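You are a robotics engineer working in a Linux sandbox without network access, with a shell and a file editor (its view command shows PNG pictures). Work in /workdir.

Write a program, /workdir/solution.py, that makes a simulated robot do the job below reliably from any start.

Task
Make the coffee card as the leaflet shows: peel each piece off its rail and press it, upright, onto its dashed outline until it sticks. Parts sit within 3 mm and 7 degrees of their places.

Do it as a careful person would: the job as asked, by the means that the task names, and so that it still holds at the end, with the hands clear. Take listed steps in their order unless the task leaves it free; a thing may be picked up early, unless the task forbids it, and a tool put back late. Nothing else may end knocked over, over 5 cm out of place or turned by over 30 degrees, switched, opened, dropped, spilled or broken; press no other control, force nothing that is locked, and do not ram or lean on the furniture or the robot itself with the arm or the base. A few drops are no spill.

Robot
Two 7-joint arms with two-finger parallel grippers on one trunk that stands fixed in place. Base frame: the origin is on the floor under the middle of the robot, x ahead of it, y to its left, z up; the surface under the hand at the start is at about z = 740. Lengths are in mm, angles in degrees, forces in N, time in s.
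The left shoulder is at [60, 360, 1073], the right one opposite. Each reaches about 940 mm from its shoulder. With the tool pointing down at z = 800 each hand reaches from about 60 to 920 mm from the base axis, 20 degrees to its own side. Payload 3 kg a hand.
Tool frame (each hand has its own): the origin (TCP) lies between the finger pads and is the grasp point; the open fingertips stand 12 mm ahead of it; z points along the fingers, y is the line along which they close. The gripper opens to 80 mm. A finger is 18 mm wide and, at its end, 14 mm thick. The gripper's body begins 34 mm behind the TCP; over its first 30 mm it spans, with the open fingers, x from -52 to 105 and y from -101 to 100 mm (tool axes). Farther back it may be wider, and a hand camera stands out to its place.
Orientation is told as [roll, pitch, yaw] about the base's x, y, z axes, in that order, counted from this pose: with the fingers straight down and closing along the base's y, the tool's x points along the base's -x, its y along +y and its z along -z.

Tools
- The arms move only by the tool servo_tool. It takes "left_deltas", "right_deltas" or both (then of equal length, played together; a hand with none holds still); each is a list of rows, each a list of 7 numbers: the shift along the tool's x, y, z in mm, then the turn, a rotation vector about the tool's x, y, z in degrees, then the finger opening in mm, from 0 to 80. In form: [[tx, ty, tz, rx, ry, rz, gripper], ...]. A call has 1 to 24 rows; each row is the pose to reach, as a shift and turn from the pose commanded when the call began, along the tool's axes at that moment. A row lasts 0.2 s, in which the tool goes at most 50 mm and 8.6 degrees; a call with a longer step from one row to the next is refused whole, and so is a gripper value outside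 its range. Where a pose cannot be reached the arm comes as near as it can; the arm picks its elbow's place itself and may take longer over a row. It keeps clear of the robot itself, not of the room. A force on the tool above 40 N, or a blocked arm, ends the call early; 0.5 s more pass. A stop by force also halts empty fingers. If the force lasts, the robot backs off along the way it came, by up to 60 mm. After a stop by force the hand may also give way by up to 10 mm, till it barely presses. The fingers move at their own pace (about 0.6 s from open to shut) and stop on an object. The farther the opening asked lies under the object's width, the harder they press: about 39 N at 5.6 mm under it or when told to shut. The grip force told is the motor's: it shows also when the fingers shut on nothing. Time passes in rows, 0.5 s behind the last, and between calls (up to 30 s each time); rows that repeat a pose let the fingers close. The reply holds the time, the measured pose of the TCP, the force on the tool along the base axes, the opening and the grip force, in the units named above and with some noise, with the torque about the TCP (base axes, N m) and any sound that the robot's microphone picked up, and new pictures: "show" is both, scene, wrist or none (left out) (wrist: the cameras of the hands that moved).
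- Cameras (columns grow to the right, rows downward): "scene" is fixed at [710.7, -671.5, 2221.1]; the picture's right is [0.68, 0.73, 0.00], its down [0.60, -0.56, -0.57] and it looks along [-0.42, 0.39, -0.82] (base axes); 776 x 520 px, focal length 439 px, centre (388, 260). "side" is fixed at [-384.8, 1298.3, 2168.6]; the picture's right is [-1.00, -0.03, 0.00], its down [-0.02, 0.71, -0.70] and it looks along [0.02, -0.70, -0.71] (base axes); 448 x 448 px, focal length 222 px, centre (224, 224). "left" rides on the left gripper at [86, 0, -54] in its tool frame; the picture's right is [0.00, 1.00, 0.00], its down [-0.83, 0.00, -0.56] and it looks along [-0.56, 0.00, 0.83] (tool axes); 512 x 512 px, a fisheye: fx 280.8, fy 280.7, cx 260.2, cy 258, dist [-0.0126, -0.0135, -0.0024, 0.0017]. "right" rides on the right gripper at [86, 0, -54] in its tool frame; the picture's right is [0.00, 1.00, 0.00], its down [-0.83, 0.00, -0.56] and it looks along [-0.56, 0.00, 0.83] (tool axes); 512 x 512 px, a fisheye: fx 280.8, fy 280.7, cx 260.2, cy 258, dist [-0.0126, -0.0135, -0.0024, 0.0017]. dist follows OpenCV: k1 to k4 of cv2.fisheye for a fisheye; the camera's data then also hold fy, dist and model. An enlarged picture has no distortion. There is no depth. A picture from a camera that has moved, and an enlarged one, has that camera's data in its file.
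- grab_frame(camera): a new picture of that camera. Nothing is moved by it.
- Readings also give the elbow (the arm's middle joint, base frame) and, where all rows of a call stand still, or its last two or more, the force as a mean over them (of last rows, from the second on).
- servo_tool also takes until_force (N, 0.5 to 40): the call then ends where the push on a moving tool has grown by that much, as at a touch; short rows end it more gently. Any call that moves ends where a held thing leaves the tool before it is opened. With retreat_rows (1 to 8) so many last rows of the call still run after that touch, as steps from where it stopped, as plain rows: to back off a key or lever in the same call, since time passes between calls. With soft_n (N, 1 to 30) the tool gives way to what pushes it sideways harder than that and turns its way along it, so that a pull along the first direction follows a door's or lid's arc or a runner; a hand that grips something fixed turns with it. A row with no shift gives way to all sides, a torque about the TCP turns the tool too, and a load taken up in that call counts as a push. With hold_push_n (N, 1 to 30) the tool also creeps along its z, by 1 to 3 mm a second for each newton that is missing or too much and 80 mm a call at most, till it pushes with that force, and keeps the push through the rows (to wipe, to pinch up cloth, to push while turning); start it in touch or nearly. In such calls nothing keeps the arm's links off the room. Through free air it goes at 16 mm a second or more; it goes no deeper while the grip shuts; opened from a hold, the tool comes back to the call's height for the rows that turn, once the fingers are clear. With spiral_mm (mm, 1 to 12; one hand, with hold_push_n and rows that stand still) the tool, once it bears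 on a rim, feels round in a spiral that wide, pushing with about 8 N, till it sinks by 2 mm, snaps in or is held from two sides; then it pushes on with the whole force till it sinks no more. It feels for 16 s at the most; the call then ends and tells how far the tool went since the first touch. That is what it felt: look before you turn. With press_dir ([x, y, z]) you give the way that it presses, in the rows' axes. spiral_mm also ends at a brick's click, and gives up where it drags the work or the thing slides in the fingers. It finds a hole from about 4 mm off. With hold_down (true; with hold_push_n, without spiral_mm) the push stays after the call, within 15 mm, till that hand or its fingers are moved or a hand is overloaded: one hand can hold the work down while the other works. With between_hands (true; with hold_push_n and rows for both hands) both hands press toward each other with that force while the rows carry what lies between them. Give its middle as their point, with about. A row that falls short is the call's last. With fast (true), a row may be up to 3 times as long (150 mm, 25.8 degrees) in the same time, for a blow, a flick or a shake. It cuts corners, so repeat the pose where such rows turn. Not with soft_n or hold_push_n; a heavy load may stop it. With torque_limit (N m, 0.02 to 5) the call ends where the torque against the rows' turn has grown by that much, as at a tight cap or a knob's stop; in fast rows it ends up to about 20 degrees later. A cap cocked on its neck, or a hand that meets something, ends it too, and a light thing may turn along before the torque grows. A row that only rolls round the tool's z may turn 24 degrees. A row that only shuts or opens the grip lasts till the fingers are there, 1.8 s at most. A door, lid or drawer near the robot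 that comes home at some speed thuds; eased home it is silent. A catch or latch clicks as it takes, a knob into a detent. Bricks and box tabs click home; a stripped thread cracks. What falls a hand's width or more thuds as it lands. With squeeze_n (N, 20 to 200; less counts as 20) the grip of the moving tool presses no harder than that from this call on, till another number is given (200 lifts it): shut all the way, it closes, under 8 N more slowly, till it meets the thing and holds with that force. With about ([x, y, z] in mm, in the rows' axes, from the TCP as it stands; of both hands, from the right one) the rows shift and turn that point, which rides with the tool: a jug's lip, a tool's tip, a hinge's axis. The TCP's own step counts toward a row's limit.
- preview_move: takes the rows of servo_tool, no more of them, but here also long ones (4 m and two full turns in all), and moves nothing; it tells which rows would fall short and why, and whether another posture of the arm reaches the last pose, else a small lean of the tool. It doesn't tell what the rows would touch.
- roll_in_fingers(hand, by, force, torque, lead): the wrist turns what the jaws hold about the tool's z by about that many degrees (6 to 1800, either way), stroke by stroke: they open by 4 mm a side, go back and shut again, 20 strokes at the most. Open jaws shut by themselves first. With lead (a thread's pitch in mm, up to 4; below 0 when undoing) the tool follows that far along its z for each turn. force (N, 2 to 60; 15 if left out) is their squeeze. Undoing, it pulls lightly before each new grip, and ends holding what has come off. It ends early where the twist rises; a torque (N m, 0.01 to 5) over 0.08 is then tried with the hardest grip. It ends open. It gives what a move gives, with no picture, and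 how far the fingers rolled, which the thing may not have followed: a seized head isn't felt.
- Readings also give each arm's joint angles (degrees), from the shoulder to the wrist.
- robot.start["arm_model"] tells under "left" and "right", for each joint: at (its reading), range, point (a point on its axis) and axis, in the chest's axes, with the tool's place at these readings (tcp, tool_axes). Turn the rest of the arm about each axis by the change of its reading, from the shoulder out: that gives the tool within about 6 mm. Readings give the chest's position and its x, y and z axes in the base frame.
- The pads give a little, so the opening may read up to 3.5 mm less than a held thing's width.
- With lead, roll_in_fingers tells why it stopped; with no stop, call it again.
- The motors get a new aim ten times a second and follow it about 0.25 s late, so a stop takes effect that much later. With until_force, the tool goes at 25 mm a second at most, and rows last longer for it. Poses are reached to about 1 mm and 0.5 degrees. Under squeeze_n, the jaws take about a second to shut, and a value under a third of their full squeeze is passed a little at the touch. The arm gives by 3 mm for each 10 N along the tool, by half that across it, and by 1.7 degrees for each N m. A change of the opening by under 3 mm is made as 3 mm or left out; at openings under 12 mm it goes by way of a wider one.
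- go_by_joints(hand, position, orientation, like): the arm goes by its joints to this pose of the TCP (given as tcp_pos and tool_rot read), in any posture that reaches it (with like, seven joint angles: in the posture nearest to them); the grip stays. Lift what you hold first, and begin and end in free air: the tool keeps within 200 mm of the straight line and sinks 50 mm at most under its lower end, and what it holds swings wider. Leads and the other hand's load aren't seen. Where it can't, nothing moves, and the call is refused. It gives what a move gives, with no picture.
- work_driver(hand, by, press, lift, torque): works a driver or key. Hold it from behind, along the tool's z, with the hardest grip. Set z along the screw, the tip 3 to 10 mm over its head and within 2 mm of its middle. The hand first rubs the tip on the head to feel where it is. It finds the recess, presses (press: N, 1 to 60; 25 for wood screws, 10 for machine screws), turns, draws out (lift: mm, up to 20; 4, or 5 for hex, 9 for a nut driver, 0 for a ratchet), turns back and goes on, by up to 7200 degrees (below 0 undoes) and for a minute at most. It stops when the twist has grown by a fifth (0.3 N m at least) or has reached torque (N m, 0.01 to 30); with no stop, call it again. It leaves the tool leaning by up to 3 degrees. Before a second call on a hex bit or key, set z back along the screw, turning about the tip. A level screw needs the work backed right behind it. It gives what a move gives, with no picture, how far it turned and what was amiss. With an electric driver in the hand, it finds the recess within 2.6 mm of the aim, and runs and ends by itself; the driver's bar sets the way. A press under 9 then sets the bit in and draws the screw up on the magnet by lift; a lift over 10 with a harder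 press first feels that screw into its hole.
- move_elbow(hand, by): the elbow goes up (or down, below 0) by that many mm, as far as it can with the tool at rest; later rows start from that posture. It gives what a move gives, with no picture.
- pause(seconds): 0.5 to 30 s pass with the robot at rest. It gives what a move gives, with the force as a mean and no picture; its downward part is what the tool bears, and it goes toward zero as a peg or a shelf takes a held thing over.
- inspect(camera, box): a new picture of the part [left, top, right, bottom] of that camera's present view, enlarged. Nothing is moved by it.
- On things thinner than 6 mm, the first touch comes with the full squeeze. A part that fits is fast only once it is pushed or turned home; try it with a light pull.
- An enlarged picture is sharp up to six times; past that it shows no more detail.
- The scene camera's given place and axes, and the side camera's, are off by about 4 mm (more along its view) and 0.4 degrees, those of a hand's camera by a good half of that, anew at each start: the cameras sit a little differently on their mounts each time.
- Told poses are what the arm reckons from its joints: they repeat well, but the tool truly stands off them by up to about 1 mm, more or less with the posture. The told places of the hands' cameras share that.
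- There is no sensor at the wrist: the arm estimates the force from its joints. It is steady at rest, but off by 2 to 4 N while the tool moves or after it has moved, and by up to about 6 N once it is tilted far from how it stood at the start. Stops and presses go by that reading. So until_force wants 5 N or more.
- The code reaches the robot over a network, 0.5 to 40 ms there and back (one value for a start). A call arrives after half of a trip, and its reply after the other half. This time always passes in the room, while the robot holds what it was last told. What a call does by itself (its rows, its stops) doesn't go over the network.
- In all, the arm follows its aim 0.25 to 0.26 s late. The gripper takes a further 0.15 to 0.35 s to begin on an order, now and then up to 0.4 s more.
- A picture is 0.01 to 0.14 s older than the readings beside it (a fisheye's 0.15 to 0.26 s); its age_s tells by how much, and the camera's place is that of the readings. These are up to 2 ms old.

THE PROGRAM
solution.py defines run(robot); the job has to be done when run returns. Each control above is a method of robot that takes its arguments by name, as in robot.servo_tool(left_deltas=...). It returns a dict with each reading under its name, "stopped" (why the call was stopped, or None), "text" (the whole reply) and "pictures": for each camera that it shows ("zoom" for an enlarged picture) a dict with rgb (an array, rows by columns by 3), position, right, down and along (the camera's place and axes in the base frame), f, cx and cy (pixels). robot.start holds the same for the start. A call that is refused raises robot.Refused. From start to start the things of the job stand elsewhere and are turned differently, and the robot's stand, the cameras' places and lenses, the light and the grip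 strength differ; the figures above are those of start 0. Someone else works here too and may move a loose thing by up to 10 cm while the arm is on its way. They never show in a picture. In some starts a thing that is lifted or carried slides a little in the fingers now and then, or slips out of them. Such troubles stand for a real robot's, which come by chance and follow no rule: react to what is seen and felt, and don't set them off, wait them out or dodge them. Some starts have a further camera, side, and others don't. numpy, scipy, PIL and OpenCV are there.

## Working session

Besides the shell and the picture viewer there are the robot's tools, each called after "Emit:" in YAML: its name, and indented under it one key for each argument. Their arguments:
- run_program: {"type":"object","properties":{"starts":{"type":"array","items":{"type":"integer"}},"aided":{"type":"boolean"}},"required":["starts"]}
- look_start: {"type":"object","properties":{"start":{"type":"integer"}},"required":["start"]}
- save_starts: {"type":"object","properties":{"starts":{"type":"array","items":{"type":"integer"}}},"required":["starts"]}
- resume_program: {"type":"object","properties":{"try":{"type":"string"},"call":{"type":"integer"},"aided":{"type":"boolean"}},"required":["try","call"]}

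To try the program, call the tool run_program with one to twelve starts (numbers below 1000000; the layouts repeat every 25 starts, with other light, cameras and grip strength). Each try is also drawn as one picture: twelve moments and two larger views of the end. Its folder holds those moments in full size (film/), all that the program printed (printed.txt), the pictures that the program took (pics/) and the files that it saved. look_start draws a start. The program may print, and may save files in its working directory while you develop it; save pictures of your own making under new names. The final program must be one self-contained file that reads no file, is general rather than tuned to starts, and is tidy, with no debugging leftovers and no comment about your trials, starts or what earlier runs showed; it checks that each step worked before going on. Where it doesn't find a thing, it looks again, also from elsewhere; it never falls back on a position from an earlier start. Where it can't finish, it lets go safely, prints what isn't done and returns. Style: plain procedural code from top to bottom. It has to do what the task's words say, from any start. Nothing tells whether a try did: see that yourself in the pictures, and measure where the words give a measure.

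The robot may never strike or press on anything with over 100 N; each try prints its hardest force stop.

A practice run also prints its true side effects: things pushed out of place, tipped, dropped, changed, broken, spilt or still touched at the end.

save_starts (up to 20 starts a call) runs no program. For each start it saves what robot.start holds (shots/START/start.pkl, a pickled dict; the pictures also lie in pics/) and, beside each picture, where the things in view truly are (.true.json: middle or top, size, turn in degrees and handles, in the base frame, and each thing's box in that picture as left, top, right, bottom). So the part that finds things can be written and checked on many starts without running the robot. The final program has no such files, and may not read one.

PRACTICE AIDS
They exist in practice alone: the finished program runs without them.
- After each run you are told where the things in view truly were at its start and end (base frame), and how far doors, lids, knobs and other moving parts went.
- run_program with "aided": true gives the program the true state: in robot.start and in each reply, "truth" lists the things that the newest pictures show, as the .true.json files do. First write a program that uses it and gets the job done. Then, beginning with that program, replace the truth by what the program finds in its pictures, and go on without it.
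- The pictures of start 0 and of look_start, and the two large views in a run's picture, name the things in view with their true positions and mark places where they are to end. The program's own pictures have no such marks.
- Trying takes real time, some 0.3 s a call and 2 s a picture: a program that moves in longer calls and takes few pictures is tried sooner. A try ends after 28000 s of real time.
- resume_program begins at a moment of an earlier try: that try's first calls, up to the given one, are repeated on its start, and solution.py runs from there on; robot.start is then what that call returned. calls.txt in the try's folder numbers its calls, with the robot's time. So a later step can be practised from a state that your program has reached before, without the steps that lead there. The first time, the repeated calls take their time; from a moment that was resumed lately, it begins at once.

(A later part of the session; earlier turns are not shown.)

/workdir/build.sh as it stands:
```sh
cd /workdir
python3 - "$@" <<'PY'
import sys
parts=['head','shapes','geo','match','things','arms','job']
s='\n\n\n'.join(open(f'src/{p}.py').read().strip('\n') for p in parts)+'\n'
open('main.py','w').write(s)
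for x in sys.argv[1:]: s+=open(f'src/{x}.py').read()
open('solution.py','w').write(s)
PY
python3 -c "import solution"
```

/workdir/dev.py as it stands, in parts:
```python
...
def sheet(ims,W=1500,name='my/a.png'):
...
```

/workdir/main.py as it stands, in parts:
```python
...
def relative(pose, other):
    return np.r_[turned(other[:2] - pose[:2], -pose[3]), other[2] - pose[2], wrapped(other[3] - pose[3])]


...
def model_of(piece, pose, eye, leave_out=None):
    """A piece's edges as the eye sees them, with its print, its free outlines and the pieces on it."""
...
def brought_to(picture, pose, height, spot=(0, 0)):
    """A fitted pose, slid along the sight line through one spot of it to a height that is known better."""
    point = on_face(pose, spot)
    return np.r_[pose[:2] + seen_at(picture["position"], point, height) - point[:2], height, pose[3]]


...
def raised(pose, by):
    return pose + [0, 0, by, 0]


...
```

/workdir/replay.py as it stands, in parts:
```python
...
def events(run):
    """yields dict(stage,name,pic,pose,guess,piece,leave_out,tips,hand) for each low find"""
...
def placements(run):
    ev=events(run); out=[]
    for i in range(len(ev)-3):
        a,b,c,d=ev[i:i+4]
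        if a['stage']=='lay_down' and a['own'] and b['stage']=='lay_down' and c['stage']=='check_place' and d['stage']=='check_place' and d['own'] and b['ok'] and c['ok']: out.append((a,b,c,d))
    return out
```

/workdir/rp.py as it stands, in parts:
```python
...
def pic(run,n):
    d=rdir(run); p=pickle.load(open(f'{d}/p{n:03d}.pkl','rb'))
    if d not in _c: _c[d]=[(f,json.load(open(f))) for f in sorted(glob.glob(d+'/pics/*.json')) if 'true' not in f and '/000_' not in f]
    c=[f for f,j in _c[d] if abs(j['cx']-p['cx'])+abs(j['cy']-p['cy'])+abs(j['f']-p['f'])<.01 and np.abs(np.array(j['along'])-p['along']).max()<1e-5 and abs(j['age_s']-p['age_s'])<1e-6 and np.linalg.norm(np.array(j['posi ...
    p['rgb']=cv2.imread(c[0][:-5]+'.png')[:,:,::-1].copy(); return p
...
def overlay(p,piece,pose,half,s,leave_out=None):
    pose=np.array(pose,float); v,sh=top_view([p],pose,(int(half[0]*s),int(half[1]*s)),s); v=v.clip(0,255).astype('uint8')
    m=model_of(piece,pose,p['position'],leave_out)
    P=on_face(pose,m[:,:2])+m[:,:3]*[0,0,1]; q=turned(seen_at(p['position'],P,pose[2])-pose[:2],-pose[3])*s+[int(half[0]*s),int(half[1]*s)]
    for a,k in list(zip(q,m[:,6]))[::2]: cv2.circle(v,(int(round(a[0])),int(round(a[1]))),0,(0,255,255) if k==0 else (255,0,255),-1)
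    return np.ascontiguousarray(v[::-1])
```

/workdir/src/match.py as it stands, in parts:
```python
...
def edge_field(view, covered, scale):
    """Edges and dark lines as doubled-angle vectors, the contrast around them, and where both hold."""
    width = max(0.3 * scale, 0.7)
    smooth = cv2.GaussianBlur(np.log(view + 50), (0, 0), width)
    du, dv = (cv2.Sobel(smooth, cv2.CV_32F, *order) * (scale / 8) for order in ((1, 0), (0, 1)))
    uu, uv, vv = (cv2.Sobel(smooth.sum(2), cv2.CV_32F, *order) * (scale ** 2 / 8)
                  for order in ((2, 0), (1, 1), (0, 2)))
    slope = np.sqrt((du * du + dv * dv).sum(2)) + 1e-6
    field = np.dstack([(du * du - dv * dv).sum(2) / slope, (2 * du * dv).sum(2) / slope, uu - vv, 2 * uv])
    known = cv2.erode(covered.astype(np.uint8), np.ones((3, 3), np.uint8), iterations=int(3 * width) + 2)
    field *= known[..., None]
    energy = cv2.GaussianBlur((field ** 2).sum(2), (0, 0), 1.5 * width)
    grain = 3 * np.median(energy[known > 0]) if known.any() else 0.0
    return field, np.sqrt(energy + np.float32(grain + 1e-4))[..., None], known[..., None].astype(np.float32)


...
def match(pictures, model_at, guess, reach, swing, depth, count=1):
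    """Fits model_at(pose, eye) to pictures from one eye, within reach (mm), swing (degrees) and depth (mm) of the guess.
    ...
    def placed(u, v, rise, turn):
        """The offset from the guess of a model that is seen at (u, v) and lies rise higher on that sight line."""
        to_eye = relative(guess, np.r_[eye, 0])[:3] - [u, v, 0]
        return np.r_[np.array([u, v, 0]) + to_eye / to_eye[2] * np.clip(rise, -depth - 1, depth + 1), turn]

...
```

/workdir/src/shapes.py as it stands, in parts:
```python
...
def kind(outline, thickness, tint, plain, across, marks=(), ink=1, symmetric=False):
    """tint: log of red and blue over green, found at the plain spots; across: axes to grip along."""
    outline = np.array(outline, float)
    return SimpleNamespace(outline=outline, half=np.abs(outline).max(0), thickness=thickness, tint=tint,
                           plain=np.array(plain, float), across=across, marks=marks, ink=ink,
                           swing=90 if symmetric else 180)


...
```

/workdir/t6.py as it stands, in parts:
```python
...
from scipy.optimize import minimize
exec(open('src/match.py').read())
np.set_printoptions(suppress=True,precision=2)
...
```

```bash
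cd /workdir && python3 - <<'E'
def sub(f,a,b):
    s=open(f).read(); assert s.count(a)==1,(f,a,s.count(a)); open(f,'w').write(s.replace(a,b))
sub('src/match.py','np.log(view + 50)','np.log(view + 30)')
sub('src/match.py','(scale ** 2 / 8)','(scale ** 2 / 20)')
sub('src/match.py','grain = 3 * np','grain = 2 * np')
sub('src/match.py','np.clip(rise, -depth - 1, depth + 1)','np.clip(rise, -1.4 * depth, 1.4 * depth)')
E
sh build.sh devtail; cat > t16.py <<'E'
from replay import *
ims=[]
for run in ('019_start3','019_start4','019_start7'):
    for e in [e for e in events(run) if e['name']=='heart' and e['stage']=='lay_down']:
        p=pic(run,e['pic']); g=e['guess']+[0,0,.9,0]
        r=match([p],lambda pose,eye:model_of(e['piece'],pose,eye),g,7,10,0,2)
        print(run,e['pic'],[(round(s,2),relative(g,o)[[0,1,3]].round(1).tolist()) for s,o in r])
        p['rgb']=(255*(p['rgb']/255.)**.6).astype('uint8')
        v=overlay(p,e['piece'],r[0][1],(14,10),13)
        m=model_of(e['piece'],r[0][1],p['position']); ims.append(v)
sheet(ims)
E
python3 t16.py
```

```text
019_start3 69 [(np.float64(0.54), [0.1, 0.3, 0.6]), (np.float64(0.24), [8.0, -7.6, 17.0])]
019_start3 73 [(np.float64(0.41), [-0.5, 0.6, 1.3]), (np.float64(0.15), [9.2, -5.8, 21.5])]
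019_start3 76 [(np.float64(0.46), [-0.2, -0.7, -1.7]), (np.float64(0.09), [-7.2, 7.3, -11.7])]
019_start3 80 [(np.float64(0.47), [-0.2, -0.6, 0.4]), (np.float64(0.18), [5.0, 7.9, 43.2])]
019_start4 55 [(np.float64(0.67), [1.0, 0.2, -0.2]), (np.float64(0.05), [-8.0, 7.7, -1.1])]
019_start4 59 [(np.float64(0.36), [0.3, -1.4, 0.8]), (np.float64(0.12), [-4.3, 7.8, -26.9])]
019_start4 62 [(np.float64(0.37), [-0.2, 0.1, -1.0]), (np.float64(0.07), [-7.3, -6.6, -1.1])]
019_start4 66 [(np.float64(0.36), [0.5, -0.2, -0.8]), (np.float64(0.17), [-6.2, 6.8, 10.2])]
019_start4 76 [(np.float64(0.37), [0.2, 0.6, -0.5]), (np.float64(0.05), [7.1, -7.0, 6.3])]
019_start4 86 [(np.float64(0.34), [0.7, 0.5, 0.1]), (np.float64(0.04), [-7.7, -6.9, -4.7])]
019_start7 71 [(np.float64(0.55), [-0.3, -3.6, 6.9]), (np.float64(0.16), [-0.8, 6.9, -7.9])]
019_start7 74 [(np.float64(0.41), [0.0, -0.3, -0.6]), (np.float64(0.13), [7.2, 8.0, 16.2])]
019_start7 78 [(np.float64(0.53), [-0.7, 0.3, 0.3]), (np.float64(0.03), [7.6, -8.0, -3.5])]
019_start7 82 [(np.float64(0.55), [-0.7, -1.4, 0.5]), (np.float64(0.17), [-6.6, 8.1, -11.7])]
019_start7 85 [(np.float64(0.53), [-0.6, 0.2, 0.0]), (np.float64(0.11), [7.4, -7.7, 8.1])]
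```

View /workdir/my/a.png

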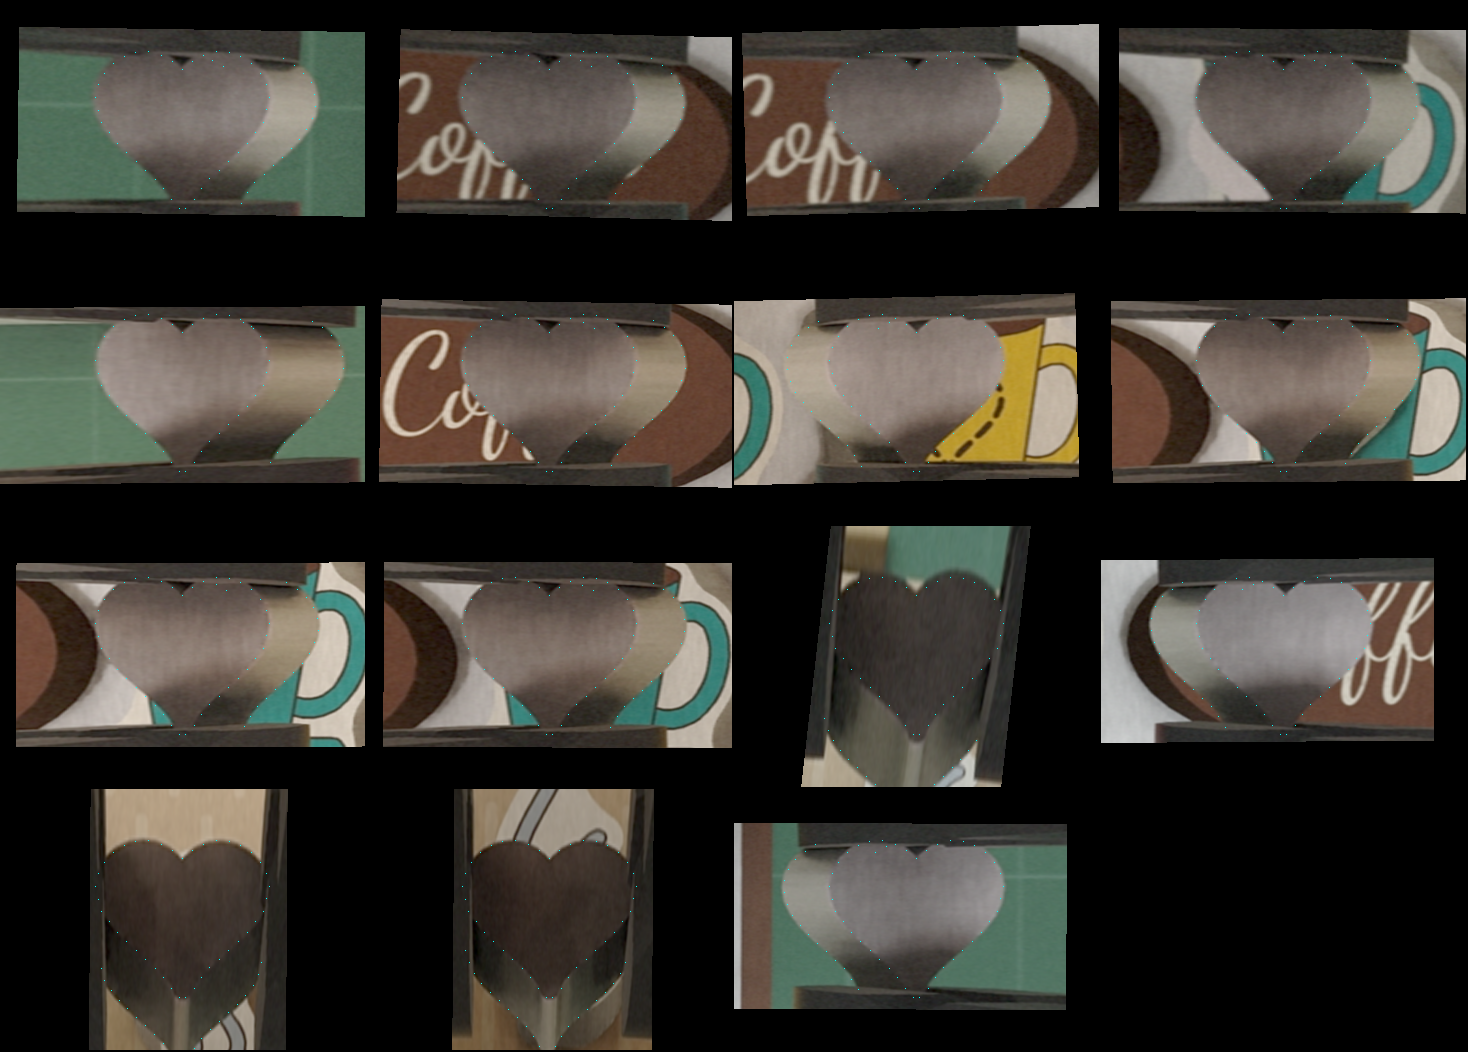

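```bash
cd /workdir && for r in 019_start3 019_start4 019_start7; do echo $r; awk '/^[a-z].* [lr]\/-?[0-9]+\/[0-9]+/{name=$0; first=1} /TOUCH/{printf "%s %s %s %s %s\n", (first?name:"      press"),$4,$5,$6,$7; first=0}' runs/$r/log.txt | paste -sd' ' | sed 's/ *press/ P/g; s/\] \([a-oq-z]\)/]\n\1/g' | cut -c1-200; done
cat > t23.py <<'E'
from replay import *
for run in ('018','019_start0','019_start3','019_start4','019_start7'):
  for a,b,c,d in placements(run):
    if 'panel' not in a['name']: continue
    p=pic(run,a['pic']); q=pic(run,c['pic'])
    for x in (p,q): x['position']=x['position']-[0,0,.9]
    ch=a['piece']; M=lambda x,e,dep:match([x],lambda pose,eye:model_of(e['piece'],pose,eye,e['leave_out']),e['guess'],7,3,dep)[0]
    h=M(p,a,0)[1]; p['blind'].append((raised(h,-1.5),-ch.kind.half-3,ch.kind.half+3))
    s,b0=M(p,b,0); s1,c0=M(q,c,0); s2,c1=M(q,c,2); c1=brought_to(q,c1,c['guess'][2],ch.slot[:2])
    print(run,ch.name,'%.2f %.2f %.2f'%(s,s1,s2),relative(c1,b0)[[0,1,3]],relative(c1,c0)[[0,1,3]])
E
python3 t23.py
```

```text
019_start3
white panel l/0/0 [637.4, 236.3, 751.1, -90.0]
white panel l/0/0 [702.7, 12.3, 752.1, -90.0]
white panel l/0/0 [702.2, 12.6, 751.8, -90.0]
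white panel l/0/0 [702.2, 13.4, 751.9, -90.0]
white panel l/0/0 [701.9, 13.5, 751.9, -90.0] P [703.2, 10.8, 753.9, -90.3] P [703.5, 65.6, 753.9, -90.4] P [702.5, -44.3, 753.8, -90.3]
tan panel l/0/0 [732.5, 233.8, 751.1, -90.0] P [762.5, 9.4, 753.9, -90.1] P [763.1, 64.6, 753.9, -90.1] P [761.2, -26.8, 753.9, -90.1]
yellow cup r/180/0 [644.2, -158.7, 750.9, 90.0]
yellow cup r/180/0 [674.9, -103.1, 750.9, 91.3] P [705.6, -53.4, 756.7, 89.4]
teal cup r/180/0 [645.0, -267.5, 751.1, 90.0] P [704.9, -17.7, 756.9, 89.6]
red cup r/180/0 [645.0, -214.2, 751.1, 90.2] P [706.0, 76.8, 756.6, 89.2]
banner l/0/0 [822.7, 189.1, 750.9, -90.2] P [774.0, 26.8, 756.8, -89.7]
oval l/0/0 [822.3, 278.1, 751.2, -90.4] P [708.4, 28.8, 756.8, -91.3]
steam r/90/10 [732.1, -161.3, 759.9, -0.6] P [754.8, 78.3, 758.3, -1.1]
steam r/90/0 [731.6, -216.0, 758.9, -0.3] P [754.1, -16.3, 756.8, 0.2]
steam r/90/0 [731.5, -269.7, 758.9, -0.2] P [755.7, -51.9, 756.6, -0.4]
heart r/180/0 [810.5, -159.3, 751.0, 89.5] P [708.0, 78.5, 759.7, 88.9]
heart r/180/0 [810.0, -270.7, 750.9, 89.4]
heart r/180/0 [706.6, -14.0, 756.8, 89.4] P [705.1, -13.0, 759.7, 87.7]
heart r/180/0 [809.7, -214.9, 751.0, 89.8] P [706.6, -50.0, 759.8, 87.9]
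019_start4
white panel l/0/0 [634.4, 283.0, 751.3, -90.3]
white panel l/0/0 [701.2, 61.4, 751.8, -90.4]
white panel l/0/0 [701.1, 61.6, 751.7, -90.3] P [700.3, 59.7, 753.7, -90.3] P [700.1, 115.0, 753.7, -90.3] P [699.3, 5.3, 753.7, -90.3]
tan panel l/0/0 [729.4, 281.7, 751.0, -90.3] P [759.1, 59.2, 753.6, -90.3] P [759.5, 113.3, 753.7, -90.3] P [759.5, 3.7, 753.6, -90.3]
yellow cup r/180/0 [644.7, -110.3, 750.8, 90.0] P [704.1, -1.8, 756.6, 90.0]
teal cup r/180/0 [644.7, -219.4, 751.1, 90.0] P [703.8, 33.0, 753.7, 89.4] P [704.2, 33.7, 756.7, 89.9]
red cup l/0/0 [644.6, -167.3, 751.1, -90.1] P [702.9, 125.5, 756.7, -90.1]
banner l/0/0 [818.2, 238.1, 751.0, -90.2] P [769.8, 77.2, 756.6, -90.1]
oval l/0/0 [816.9, 328.6, 751.0, -90.1] P [704.1, 77.7, 756.7, -90.1]
steam l/90/10 [729.0, -112.5, 759.6, -0.1] P [749.7, 126.3, 758.3, -0.1]
steam r/90/5 [732.8, -222.2, 759.7, 0.1] P [751.8, 31.5, 757.4, -0.2]
steam r/90/0 [731.1, -167.0, 759.0, 0.2] P [754.1, -3.6, 756.5, -0.7]
heart r/180/10 [810.5, -165.1, 752.4, 89.9] P [702.9, 129.0, 761.0, 89.6]
heart r/180/0 [809.2, -220.8, 750.8, 90.1]
heart l/0/0 [701.9, 34.6, 756.8, -90.4] P [703.2, 30.5, 759.5, -90.9]
heart r/180/0 [808.4, -110.6, 751.0, 89.9]
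heart r/180/0 [703.3, -0.1, 756.8, 89.3]
heart r/180/0 [704.4, -4.3, 756.7, 89.7] P [704.7, -2.6, 759.8, 90.2]
019_start7
white panel l/0/0 [634.6, 385.9, 751.1, -90.2] P [701.3, 161.9, 751.8, -90.1]
white panel l/0/0 [701.0, 161.3, 751.9, -90.1] P [700.0, 159.7, 753.9, -90.1] P [700.0, 214.6, 753.9, -90.1] P [699.1, 104.7, 753.9, -90.1]
tan panel l/0/0 [729.3, 384.0, 751.0, -90.1] P [758.9, 158.9, 753.6, -90.1] P [758.8, 213.9, 753.7, -90.1] P [758.6, 104.1, 753.8, -90.1]
yellow cup l/0/0 [645.7, -10.6, 751.2, -90.2]
yellow cup l/0/0 [706.2, 98.5, 753.9, -90.2] P [706.1, 98.5, 757.0, -89.9]
teal cup l/0/0 [646.3, -120.1, 751.1, -89.9]
teal cup l/0/0 [705.9, 134.7, 753.7, -89.9] P [706.1, 135.4, 756.8, -90.2]
red cup l/0/0 [646.4, -64.2, 751.2, -89.7] P [706.0, 228.9, 756.9, -90.2]
banner l/0/0 [819.4, 340.2, 751.2, -89.7] P [771.9, 179.8, 756.8, -89.6]
oval l/0/0 [818.7, 432.1, 751.3, -89.7] P [706.4, 181.3, 756.8, -89.6]
steam l/90/0 [731.3, -9.8, 759.2, 0.2]
steam l/90/0 [751.6, 227.2, 753.9, -0.8] P [751.3, 224.4, 757.0, -0.9]
steam l/90/0 [731.8, -66.1, 759.2, 0.3] P [750.2, 133.5, 756.9, 0.6]
steam l/90/15 [730.9, -120.9, 760.1, 0.4]
steam l/90/0 [750.7, 96.2, 753.7, -0.6] P [750.4, 95.8, 756.9, 0.6]
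heart l/90/15 [811.5, -9.0, 760.5, 0.9]
heart l/0/0 [700.9, 231.7, 756.8, -82.1] P [705.5, 229.2, 760.1, -91.4]
heart r/90/10 [809.9, -118.5, 759.2, -0.4] P [707.8, 138.0, 760.7, -0.0]
heart r/90/5 [812.5, -62.5, 759.4, -0.4]
heart l/0/0 [703.7, 103.6, 756.8, -89.4] P [706.7, 100.4, 760.0, -89.9]
018 white panel 0.83 0.82 0.83 [ 0.52 -0.04  0.2 ] [ 0.27 -0.17  0.03]
018 tan panel 0.91 0.91 0.91 [ 0.33  0.49 -0.22] [0.02 0.01 0.  ]
019_start0 white panel 0.84 0.82 0.84 [ 0.24 -0.9   0.15] [ 0.36 -0.24  0.06]
019_start3 white panel 0.87 0.85 0.87 [ 0.5  -0.02 -0.12] [-0.13  0.05 -0.  ]
019_start3 white panel 0.86 0.82 0.87 [-0.23  0.02  0.19] [-0.43  0.21 -0.06]
019_start3 white panel 0.86 0.87 0.88 [-0.12 -0.09  0.05] [-0.09  0.07 -0.03]
019_start3 white panel 0.86 0.87 0.87 [ 0.03 -0.13  0.06] [-0.    0.02  0.02]
019_start3 white panel 0.85 0.85 0.86 [-0.12 -0.16  0.13] [-0.18  0.04 -0.06]
019_start3 tan panel 0.93 0.92 0.92 [ 0.05  0.58 -0.25] [ 0.05  0.02 -0.01]
019_start4 white panel 0.89 0.85 0.88 [ 0.48 -0.74  0.  ] [ 0.23 -0.09 -0.  ]
019_start4 white panel 0.88 0.84 0.89 [-0.01 -0.23  0.02] [ 0.25 -0.23  0.03]
019_start4 white panel 0.88 0.78 0.87 [ 0.44 -0.57  0.01] [ 0.44 -0.32  0.01]
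019_start4 tan panel 0.94 0.91 0.91 [-0.48  1.89 -0.01] [-0.06 -0.04  0.02]
019_start7 white panel 0.89 0.84 0.89 [0.63 0.44 0.15] [ 0.1  -0.22  0.05]
019_start7 white panel 0.88 0.85 0.88 [-1.51 -0.67 -0.1 ] [-0.26  0.07 -0.11]
019_start7 tan panel 0.89 0.87 0.91 [ 0.97  0.1  -0.15] [ 0.22  0.11 -0.02]
```

```bash
cd /workdir && cat build.sh && cat src/head.py src/shapes.py src/geo.py src/match.py
```

```text
cd /workdir
python3 - "$@" <<'PY'
import sys
parts=['head','shapes','geo','match','things','arms','job']
s='\n\n\n'.join(open(f'src/{p}.py').read().strip('\n') for p in parts)+'\n'
open('main.py','w').write(s)
for x in sys.argv[1:]: s+=open(f'src/{x}.py').read()
open('solution.py','w').write(s)
PY
python3 -c "import solution"
"""Makes the coffee card: peels every piece off its rail and presses it onto its dashed outline."""
from types import SimpleNamespace

import cv2
import numpy as np
from scipy.ndimage import map_coordinates
from scipy.optimize import minimize
from scipy.spatial.transform import Rotation

# ---------------------------------------------------------------- the pieces, in mm, anticlockwise

def ellipse(u, v, a, b):
    return [(u + a * np.cos(t), v + b * np.sin(t)) for t in np.linspace(0, 2 * np.pi, 49)]


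def rectangle(a, b):
    return [(-a, -b), (a, -b), (a, b), (-a, b), (-a, -b)]


def mirrored(half):
    return half + [(-u, v) for u, v in half[::-1]]


CUP = [(-13, -14), (10.4, -14), (12, -13.6), (13.1, -12.4), (13.5, -10.6), (13.1, -8.2), (13.6, -6), (15.3, -3.3),
       (16.2, 1.1), (16, 4), (15.1, 6.3), (14.1, 7.5), (11.5, 9.4), (9.7, 12), (6.8, 13.2), (1.9, 13.9), (-3.8, 14),
       (-9, 13.5), (-13, 12.3), (-14.2, 10.5), (-11.9, -2.7), (-12.2, -5.5), (-13.6, -7.4), (-15.6, -8.9),
       (-16.2, -11.3), (-15.2, -13.2), (-13, -14)]
HANDLE = [(6.6, -5.7), (8.5, -5.9), (10.5, -5.2), (12.3, -3.2), (13.5, -0.8), (13.9, 1.8), (13.2, 4.7), (11.9, 6.1),
          (10.4, 6.5), (8.6, 6)]
SAUCER = [(-13.8, -9.3), (-14.8, -11), (-13.8, -12.5), (11.1, -12.5), (12.1, -11), (11.1, -9.3), (-13.8, -9.3)]
CUP_PRINT = [(line, inset, 1, 1) for line, inset in (
    (ellipse(-1.75, 10.5, 11.05, 2.25), 0), ([(-12.7, 10.3), (-9.3, -9.3)], 0), ([(5.8, -9.3), (9.2, 10.3)], 0),
    (SAUCER, 0), (HANDLE, -1.1), (HANDLE, 1.1))]
STEAM = [(-2.5, -14.8), (2.5, -14.9), (3.9, -14.3), (5.7, -12.7), (7.2, -10.7), (7.8, -8.6), (7.6, -6.6), (6.1, -3.2),
         (5.6, -0.8), (5.8, 1.4), (6.9, 4.2), (6.9, 5.8), (6.3, 6.9), (3.4, 9.6), (2.6, 10.9), (1.6, 13.6), (0, 14.8),
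         (-1.6, 14.8), (-3.3, 13.6), (-6, 8.3), (-7.3, 5), (-7.7, 1.1), (-7, -1.5), (-4.9, -5.6), (-4.4, -7),
         (-4.2, -9.2), (-4.7, -12.2), (-4.1, -13.8), (-2.5, -14.8)]
STEAM_PRINT = [(line, inset, 1, 1) for inset in (-0.87, 0.87) for line in (
    [(-0.8, 12), (-3.5, 7), (-4.7, 4), (-5, 1.5), (-4.2, -1), (-1.5, -5), (-0.4, -7.3), (-0.3, -9), (-1.8, -12)],
    [(4.2, 5), (2.4, 3.3), (1.3, 1), (1.2, -0.8), (2, -2.8), (4.2, -5.8), (4.9, -8), (4.4, -10), (2.2, -12)])]
HEART = mirrored([(0, -6.1), (0.5, -5.9), (1.6, -4.2), (5, -1), (6.2, 0.6), (6.7, 2.4), (6.4, 3.8), (5.5, 5), (4, 6),
                  (2.5, 6.1), (1.1, 5.6), (0, 4.7)])
BANNER = mirrored([(0, -8), (30, -8), (26, 0), (30, 8), (0, 8)])


def kind(outline, thickness, tint, plain, across, marks=(), ink=1, symmetric=False):
    """tint: log of red and blue over green, found at the plain spots; across: axes to grip along."""
    outline = np.array(outline, float)
    return SimpleNamespace(outline=outline, half=np.abs(outline).max(0), thickness=thickness, tint=tint,
                           plain=np.array(plain, float), across=across, marks=marks, ink=ink,
                           swing=90 if symmetric else 180)


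def cup_kind(tint):
    return kind(CUP, 3, tint, [(-8, -6), (4, -6), (-9, 6), (6, 6), (-2, 6.5)], "v", CUP_PRINT)


def panel_kind(tint):
    return kind(rectangle(84, 28), 2, tint, [(u, v) for u in range(-80, 81, 10) for v in (-25, 24)], "v")


KINDS = {
    "card": kind(rectangle(89, 63.5), 1, (0.43, -0.27), [(u, v) for u in range(-86, 87, 4) for v in (-61, 61)], "",
                 ink=-1),
    "white panel": panel_kind((0.05, -0.06)),
    "tan panel": panel_kind((0.17, -0.27)),
    "yellow cup": cup_kind((0.27, -1.06)),
    "teal cup": cup_kind((-0.79, -0.12)),
    "red cup": cup_kind((1.07, -0.12)),
    "banner": kind(BANNER, 3, (0.43, 0.03), [(u, v) for u in (-20, 0, 20) for v in (-5.5, 5.5)], "v", symmetric=True),
    "oval": kind(ellipse(0, 0, 25, 13), 3, (0.4, -0.3), ellipse(0, 0, 21, 10), "v", symmetric=True),
    "steam": kind(STEAM, 3, (0.07, -0.11), [(0, 7), (1, 9), (-1.5, 3), (-1.5, -1), (2, -7)], "u", STEAM_PRINT),
    "heart": kind(HEART, 3, (0.1, -0.07), [(0, 0), (-3, 2.5), (3, 2.5)], "vu"),
}

# The leaflet's order: each piece, what it goes on, and the middle of its dashed outline there.
LEAFLET = [
    ("white panel", "card", 0, -30.5), ("tan panel", "card", 0, 30.5),
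    ("yellow cup", "white panel", 64.7, 5.5), ("teal cup", "white panel", 27.8, 5.5),
    ("red cup", "white panel", -65.1, 5.5),
    ("banner", "tan panel", -19.7, 11.5), ("oval", "white panel", -18.4, 5.5),
    ("steam", "tan panel", -66.6, -8.6), ("steam", "tan panel", 26.6, -8.6), ("steam", "tan panel", 63.6, -8.6),
    ("heart", "red cup", -1.8, -0.5), ("heart", "teal cup", -1.8, -0.5), ("heart", "yellow cup", -1.8, -0.5),
]
DASH_INSET = 0.8
TABLE_TOP = 740.0
BOARD = np.array([640.0, 280.0])
BOARD_HEIGHT = 11.0
RAIL_HEIGHT = 8.0

# The robot. PAD is the outline of an open finger's pad as its camera sees it: ahead, sideways and above the TCP.
PAD = np.array([(7.6, 47.9, 6.5), (-9.6, 47.9, 6.5), (-9.7, 49.2, 6.5), (-7.1, 50.3, -10.5), (-6.4, 39.9, -11),
                (-2.5, 40.3, -12), (0.6, 41.5, -12), (2.5, 40.3, -12), (5.9, 40.5, -12), (9.4, 40.6, -9.5),
                (9.7, 40.6, -6), (7.1, 41, -2), (9.9, 40.6, -1.5), (7.2, 39.5, 6.5), (7.6, 47.9, 6.5)])
SIDES = {"left": 1, "right": -1}
POINTING_DOWN = np.diag([-1.0, 1.0, -1.0])
CAMERA_AXES = ("right", "down", "along")
TIP = 12.4
REACH = 803.0
WRIST = 170.0

HOVER = 25.0
PRESS_FORCE = 10.0
GOOD_FIT = 0.45
# ---------------------------------------------------------------- geometry
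# A pose is [x, y, z, turn] of a level face; u runs to its right and v to its top.

def turned(points, degrees):
    c, s = np.cos(np.radians(degrees)), np.sin(np.radians(degrees))
    return np.asarray(points, float) @ np.array([[c, s], [-s, c]])


def wrapped(degrees):
    return (degrees + 180.0) % 360.0 - 180.0


def on_face(pose, points):
    """Points (u, v) of a face, in the frame that its pose is given in."""
    flat = turned(points, pose[3]) + pose[:2]
    return np.concatenate([flat, np.full(flat.shape[:-1] + (1,), pose[2])], -1)


def compose(pose, offset):
    return np.r_[on_face(pose, offset[:2]) + [0, 0, offset[2]], wrapped(pose[3] + offset[3])]


def relative(pose, other):
    return np.r_[turned(other[:2] - pose[:2], -pose[3]), other[2] - pose[2], wrapped(other[3] - pose[3])]


def sampled(line, inset=0.0):
    """Points half a millimetre apart along a polyline, and the normals to its right."""
    line = np.asarray(line, float).reshape(-1, 2)
    run = np.r_[0, np.cumsum(np.hypot(*np.diff(line, axis=0).T))]
    def at(s):
        return np.c_[np.interp(s, run, line[:, 0]), np.interp(s, run, line[:, 1])]
    s = np.arange(0.25, run[-1], 0.5)
    normals = turned(at(s + 0.4) - at(s - 0.4), -90)
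    normals /= np.linalg.norm(normals, axis=1, keepdims=True)
    return at(s) - inset * normals, normals


def project(picture, points):
    rays = np.asarray(points, float) - picture["position"]
    x, y, z = (rays @ np.asarray(picture[axis]) for axis in ("right", "down", "along"))
    if picture.get("model") == "fisheye":
        radius = np.maximum(np.hypot(x, y), 1e-9)
        angle = np.arctan2(radius, z)
        gain = angle * np.polyval([*picture["dist"][::-1], 1.0], angle ** 2) / radius
    else:
        gain = 1.0 / np.maximum(z, 1e-6)
    return np.stack([picture["cx"] + picture["f"] * x * gain,
                     picture["cy"] + picture.get("fy", picture["f"]) * y * gain], -1)


def seen_at(eye, points, height):
    """Where the sight lines from the eye through the points cross a level plane."""
    rays = points - eye
    return eye[:2] + rays[..., :2] * ((height - eye[2]) / rays[..., 2:])
# ---------------------------------------------------------------- matching edges and dashed lines
# A model is a set of points (u, v, height), each with its normal and two weights: for an edge between
# two colours, and for a drawn line (1 if dark, -1 if light).

def in_sight(picture, points):
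    """False for points that the fingers, or the piece in them, hide."""
    clear = np.ones(points.shape[:-1], bool)
    for pose, low, high in picture.get("blind", ()):
        spot = turned(seen_at(picture["position"], points, pose[2]) - pose[:2], -pose[3])
        clear &= ((spot < low) | (spot > high)).any(-1)
    return clear


def colours_at(pictures, points):
    """The colours of a grid of points, each from the first picture that shows it, and which are shown."""
    colours = np.zeros(points.shape, np.float32)
    shown = np.zeros(points.shape[:-1], bool)
    for picture in pictures:
        pixels = project(picture, points).astype(np.float32)
        fresh = ((pixels > 1) & (pixels < np.array(picture["rgb"].shape[1::-1]) - 2)).all(-1)
        fresh &= in_sight(picture, points) & ~shown
        smooth = cv2.GaussianBlur(picture["rgb"].astype(np.float32), (0, 0), 0.6)
        colours[fresh] = cv2.remap(smooth, pixels, None, cv2.INTER_CUBIC)[fresh].clip(0)
        shown |= fresh
    return colours, shown


def top_view(pictures, pose, half, scale):
    """The pictures laid out flat on a face, at scale pixels a millimetre and half pixels to each side."""
    u, v = np.meshgrid(*(np.arange(-h, h + 1) / scale for h in half))
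    return colours_at(pictures, on_face(pose, np.stack([u, v], -1)))


def edge_field(view, covered, scale):
    """Edges and dark lines as doubled-angle vectors, the contrast around them, and where both hold."""
    width = max(0.3 * scale, 0.7)
    smooth = cv2.GaussianBlur(np.log(view + 30), (0, 0), width)
    du, dv = (cv2.Sobel(smooth, cv2.CV_32F, *order) * (scale / 8) for order in ((1, 0), (0, 1)))
    uu, uv, vv = (cv2.Sobel(smooth.sum(2), cv2.CV_32F, *order) * (scale ** 2 / 20)
                  for order in ((2, 0), (1, 1), (0, 2)))
    slope = np.sqrt((du * du + dv * dv).sum(2)) + 1e-6
    field = np.dstack([(du * du - dv * dv).sum(2) / slope, (2 * du * dv).sum(2) / slope, uu - vv, 2 * uv])
    known = cv2.erode(covered.astype(np.uint8), np.ones((3, 3), np.uint8), iterations=int(3 * width) + 2)
    field *= known[..., None]
    energy = cv2.GaussianBlur((field ** 2).sum(2), (0, 0), 1.5 * width)
    grain = 2 * np.median(energy[known > 0]) if known.any() else 0.0
    return field, np.sqrt(energy + np.float32(grain + 1e-4))[..., None], known[..., None].astype(np.float32)


def values_at(image, pixels):
    return np.stack([map_coordinates(image[..., i], pixels.T[::-1], order=1) for i in range(image.shape[2])], -1)


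def spread(limit, step):
    """Evenly spaced values such that all between -limit and limit lie within half a step of one."""
    count = max(int(np.ceil(2 * limit / step)), 1)
    return (np.arange(count) - (count - 1) / 2) * 2 * limit / count


def match(pictures, model_at, guess, reach, swing, depth, count=1):
    """Fits model_at(pose, eye) to pictures from one eye, within reach (mm), swing (degrees) and depth (mm) of the guess.

    Gives the best few fits as (score, pose); a score near 1 means that all visible edges agree.
    """
    eye = np.asarray(pictures[0]["position"])

    def laid(model, offset):
        points = on_face(compose(guess, offset), model[:, :2]) + model[:, :3] * [0, 0, 1]
        spots = turned(seen_at(eye, points, guess[2]) - guess[:2], -guess[3])
        angle = 2 * (np.arctan2(model[:, 4], model[:, 3]) + np.radians(offset[3]))
        direction = np.c_[np.cos(angle), np.sin(angle)]
        return spots, np.c_[direction * model[:, 5:6], direction * model[:, 6:]]

    def placed(u, v, rise, turn):
        """The offset from the guess of a model that is seen at (u, v) and lies rise higher on that sight line."""
        to_eye = relative(guess, np.r_[eye, 0])[:3] - [u, v, 0]
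        return np.r_[np.array([u, v, 0]) + to_eye / to_eye[2] * np.clip(rise, -1.4 * depth, 1.4 * depth), turn]

    def agreement(field, model, values):
        spots, wanted = laid(model, placed(*values))
        return (values_at(field, spots * scale + half) * wanted).sum(1)

    model = model_at(guess, eye)
    size = np.abs(model[:, :2]).max()
    rise_step, turn_step = 1.4 * (eye[2] - guess[2]) / size, min(5.0, np.degrees(1.4 / size))
    trials = [(rise, turn) for rise in spread(depth, rise_step) for turn in spread(swing, turn_step)]
    layouts = [laid(model, placed(0, 0, *trial)) for trial in trials]
    span = np.ceil(2 * np.max([np.abs(spots).max(0) for spots, _ in layouts], 0)).astype(int) + 4
    slack = np.ceil(2 * np.broadcast_to(reach, 2)).astype(int)
    fine = int(np.clip(450 // (span + slack).max(), 1, 4))
    scale, half = 2 * fine, (span + slack) * fine
    field, contrast, known = edge_field(*top_view(pictures, guess, half, scale), scale)
    level, sharp = field / contrast, field / np.sqrt(contrast)
    rough = np.ascontiguousarray(cv2.GaussianBlur(level, (0, 0), 0.3 * scale)[::fine, ::fine])

    best = np.full(2 * slack[::-1] + 1, -np.inf, np.float32)
    best_trial = np.zeros(best.shape, int)
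    for index, (spots, wanted) in enumerate(layouts):
        template = np.zeros((*(2 * span[::-1] + 1), 4), np.float32)
        np.add.at(template, tuple((np.rint(2 * spots).astype(int) + span).T[::-1]), wanted)
        votes = cv2.matchTemplate(rough, template, cv2.TM_CCORR)
        best_trial[votes > best] = index
        best = np.maximum(best, votes)

    fits = []
    units = np.array([0.4, 0.4, min(rise_step, depth) / 3, turn_step / 3])
    options = dict(initial_simplex=np.eye(5)[:, 1:], xatol=0.05, fatol=0.1)
    for _ in range(count):
        row, column = np.unravel_index(best.argmax(), best.shape)
        values = np.array([(column - slack[0]) / 2, (row - slack[1]) / 2, *trials[best_trial[row, column]]])
        cv2.circle(best, (int(column), int(row)), 20, -1e9, -1)
        model = model_at(compose(guess, placed(*values)), eye)
        values += units * minimize(lambda k: -agreement(sharp, model, values + k * units).sum(), np.zeros(4),
                                   method="Nelder-Mead", options=options).x
        visible = values_at(known, laid(model, placed(*values))[0] * scale + half).sum()
        score = np.minimum(agreement(level, model, values), 1).sum() / max(visible, min(0.6 * len(model), 250))
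        fits.append((score, compose(guess, placed(*values))))
    return sorted(fits, key=lambda fit: -fit[0])
```

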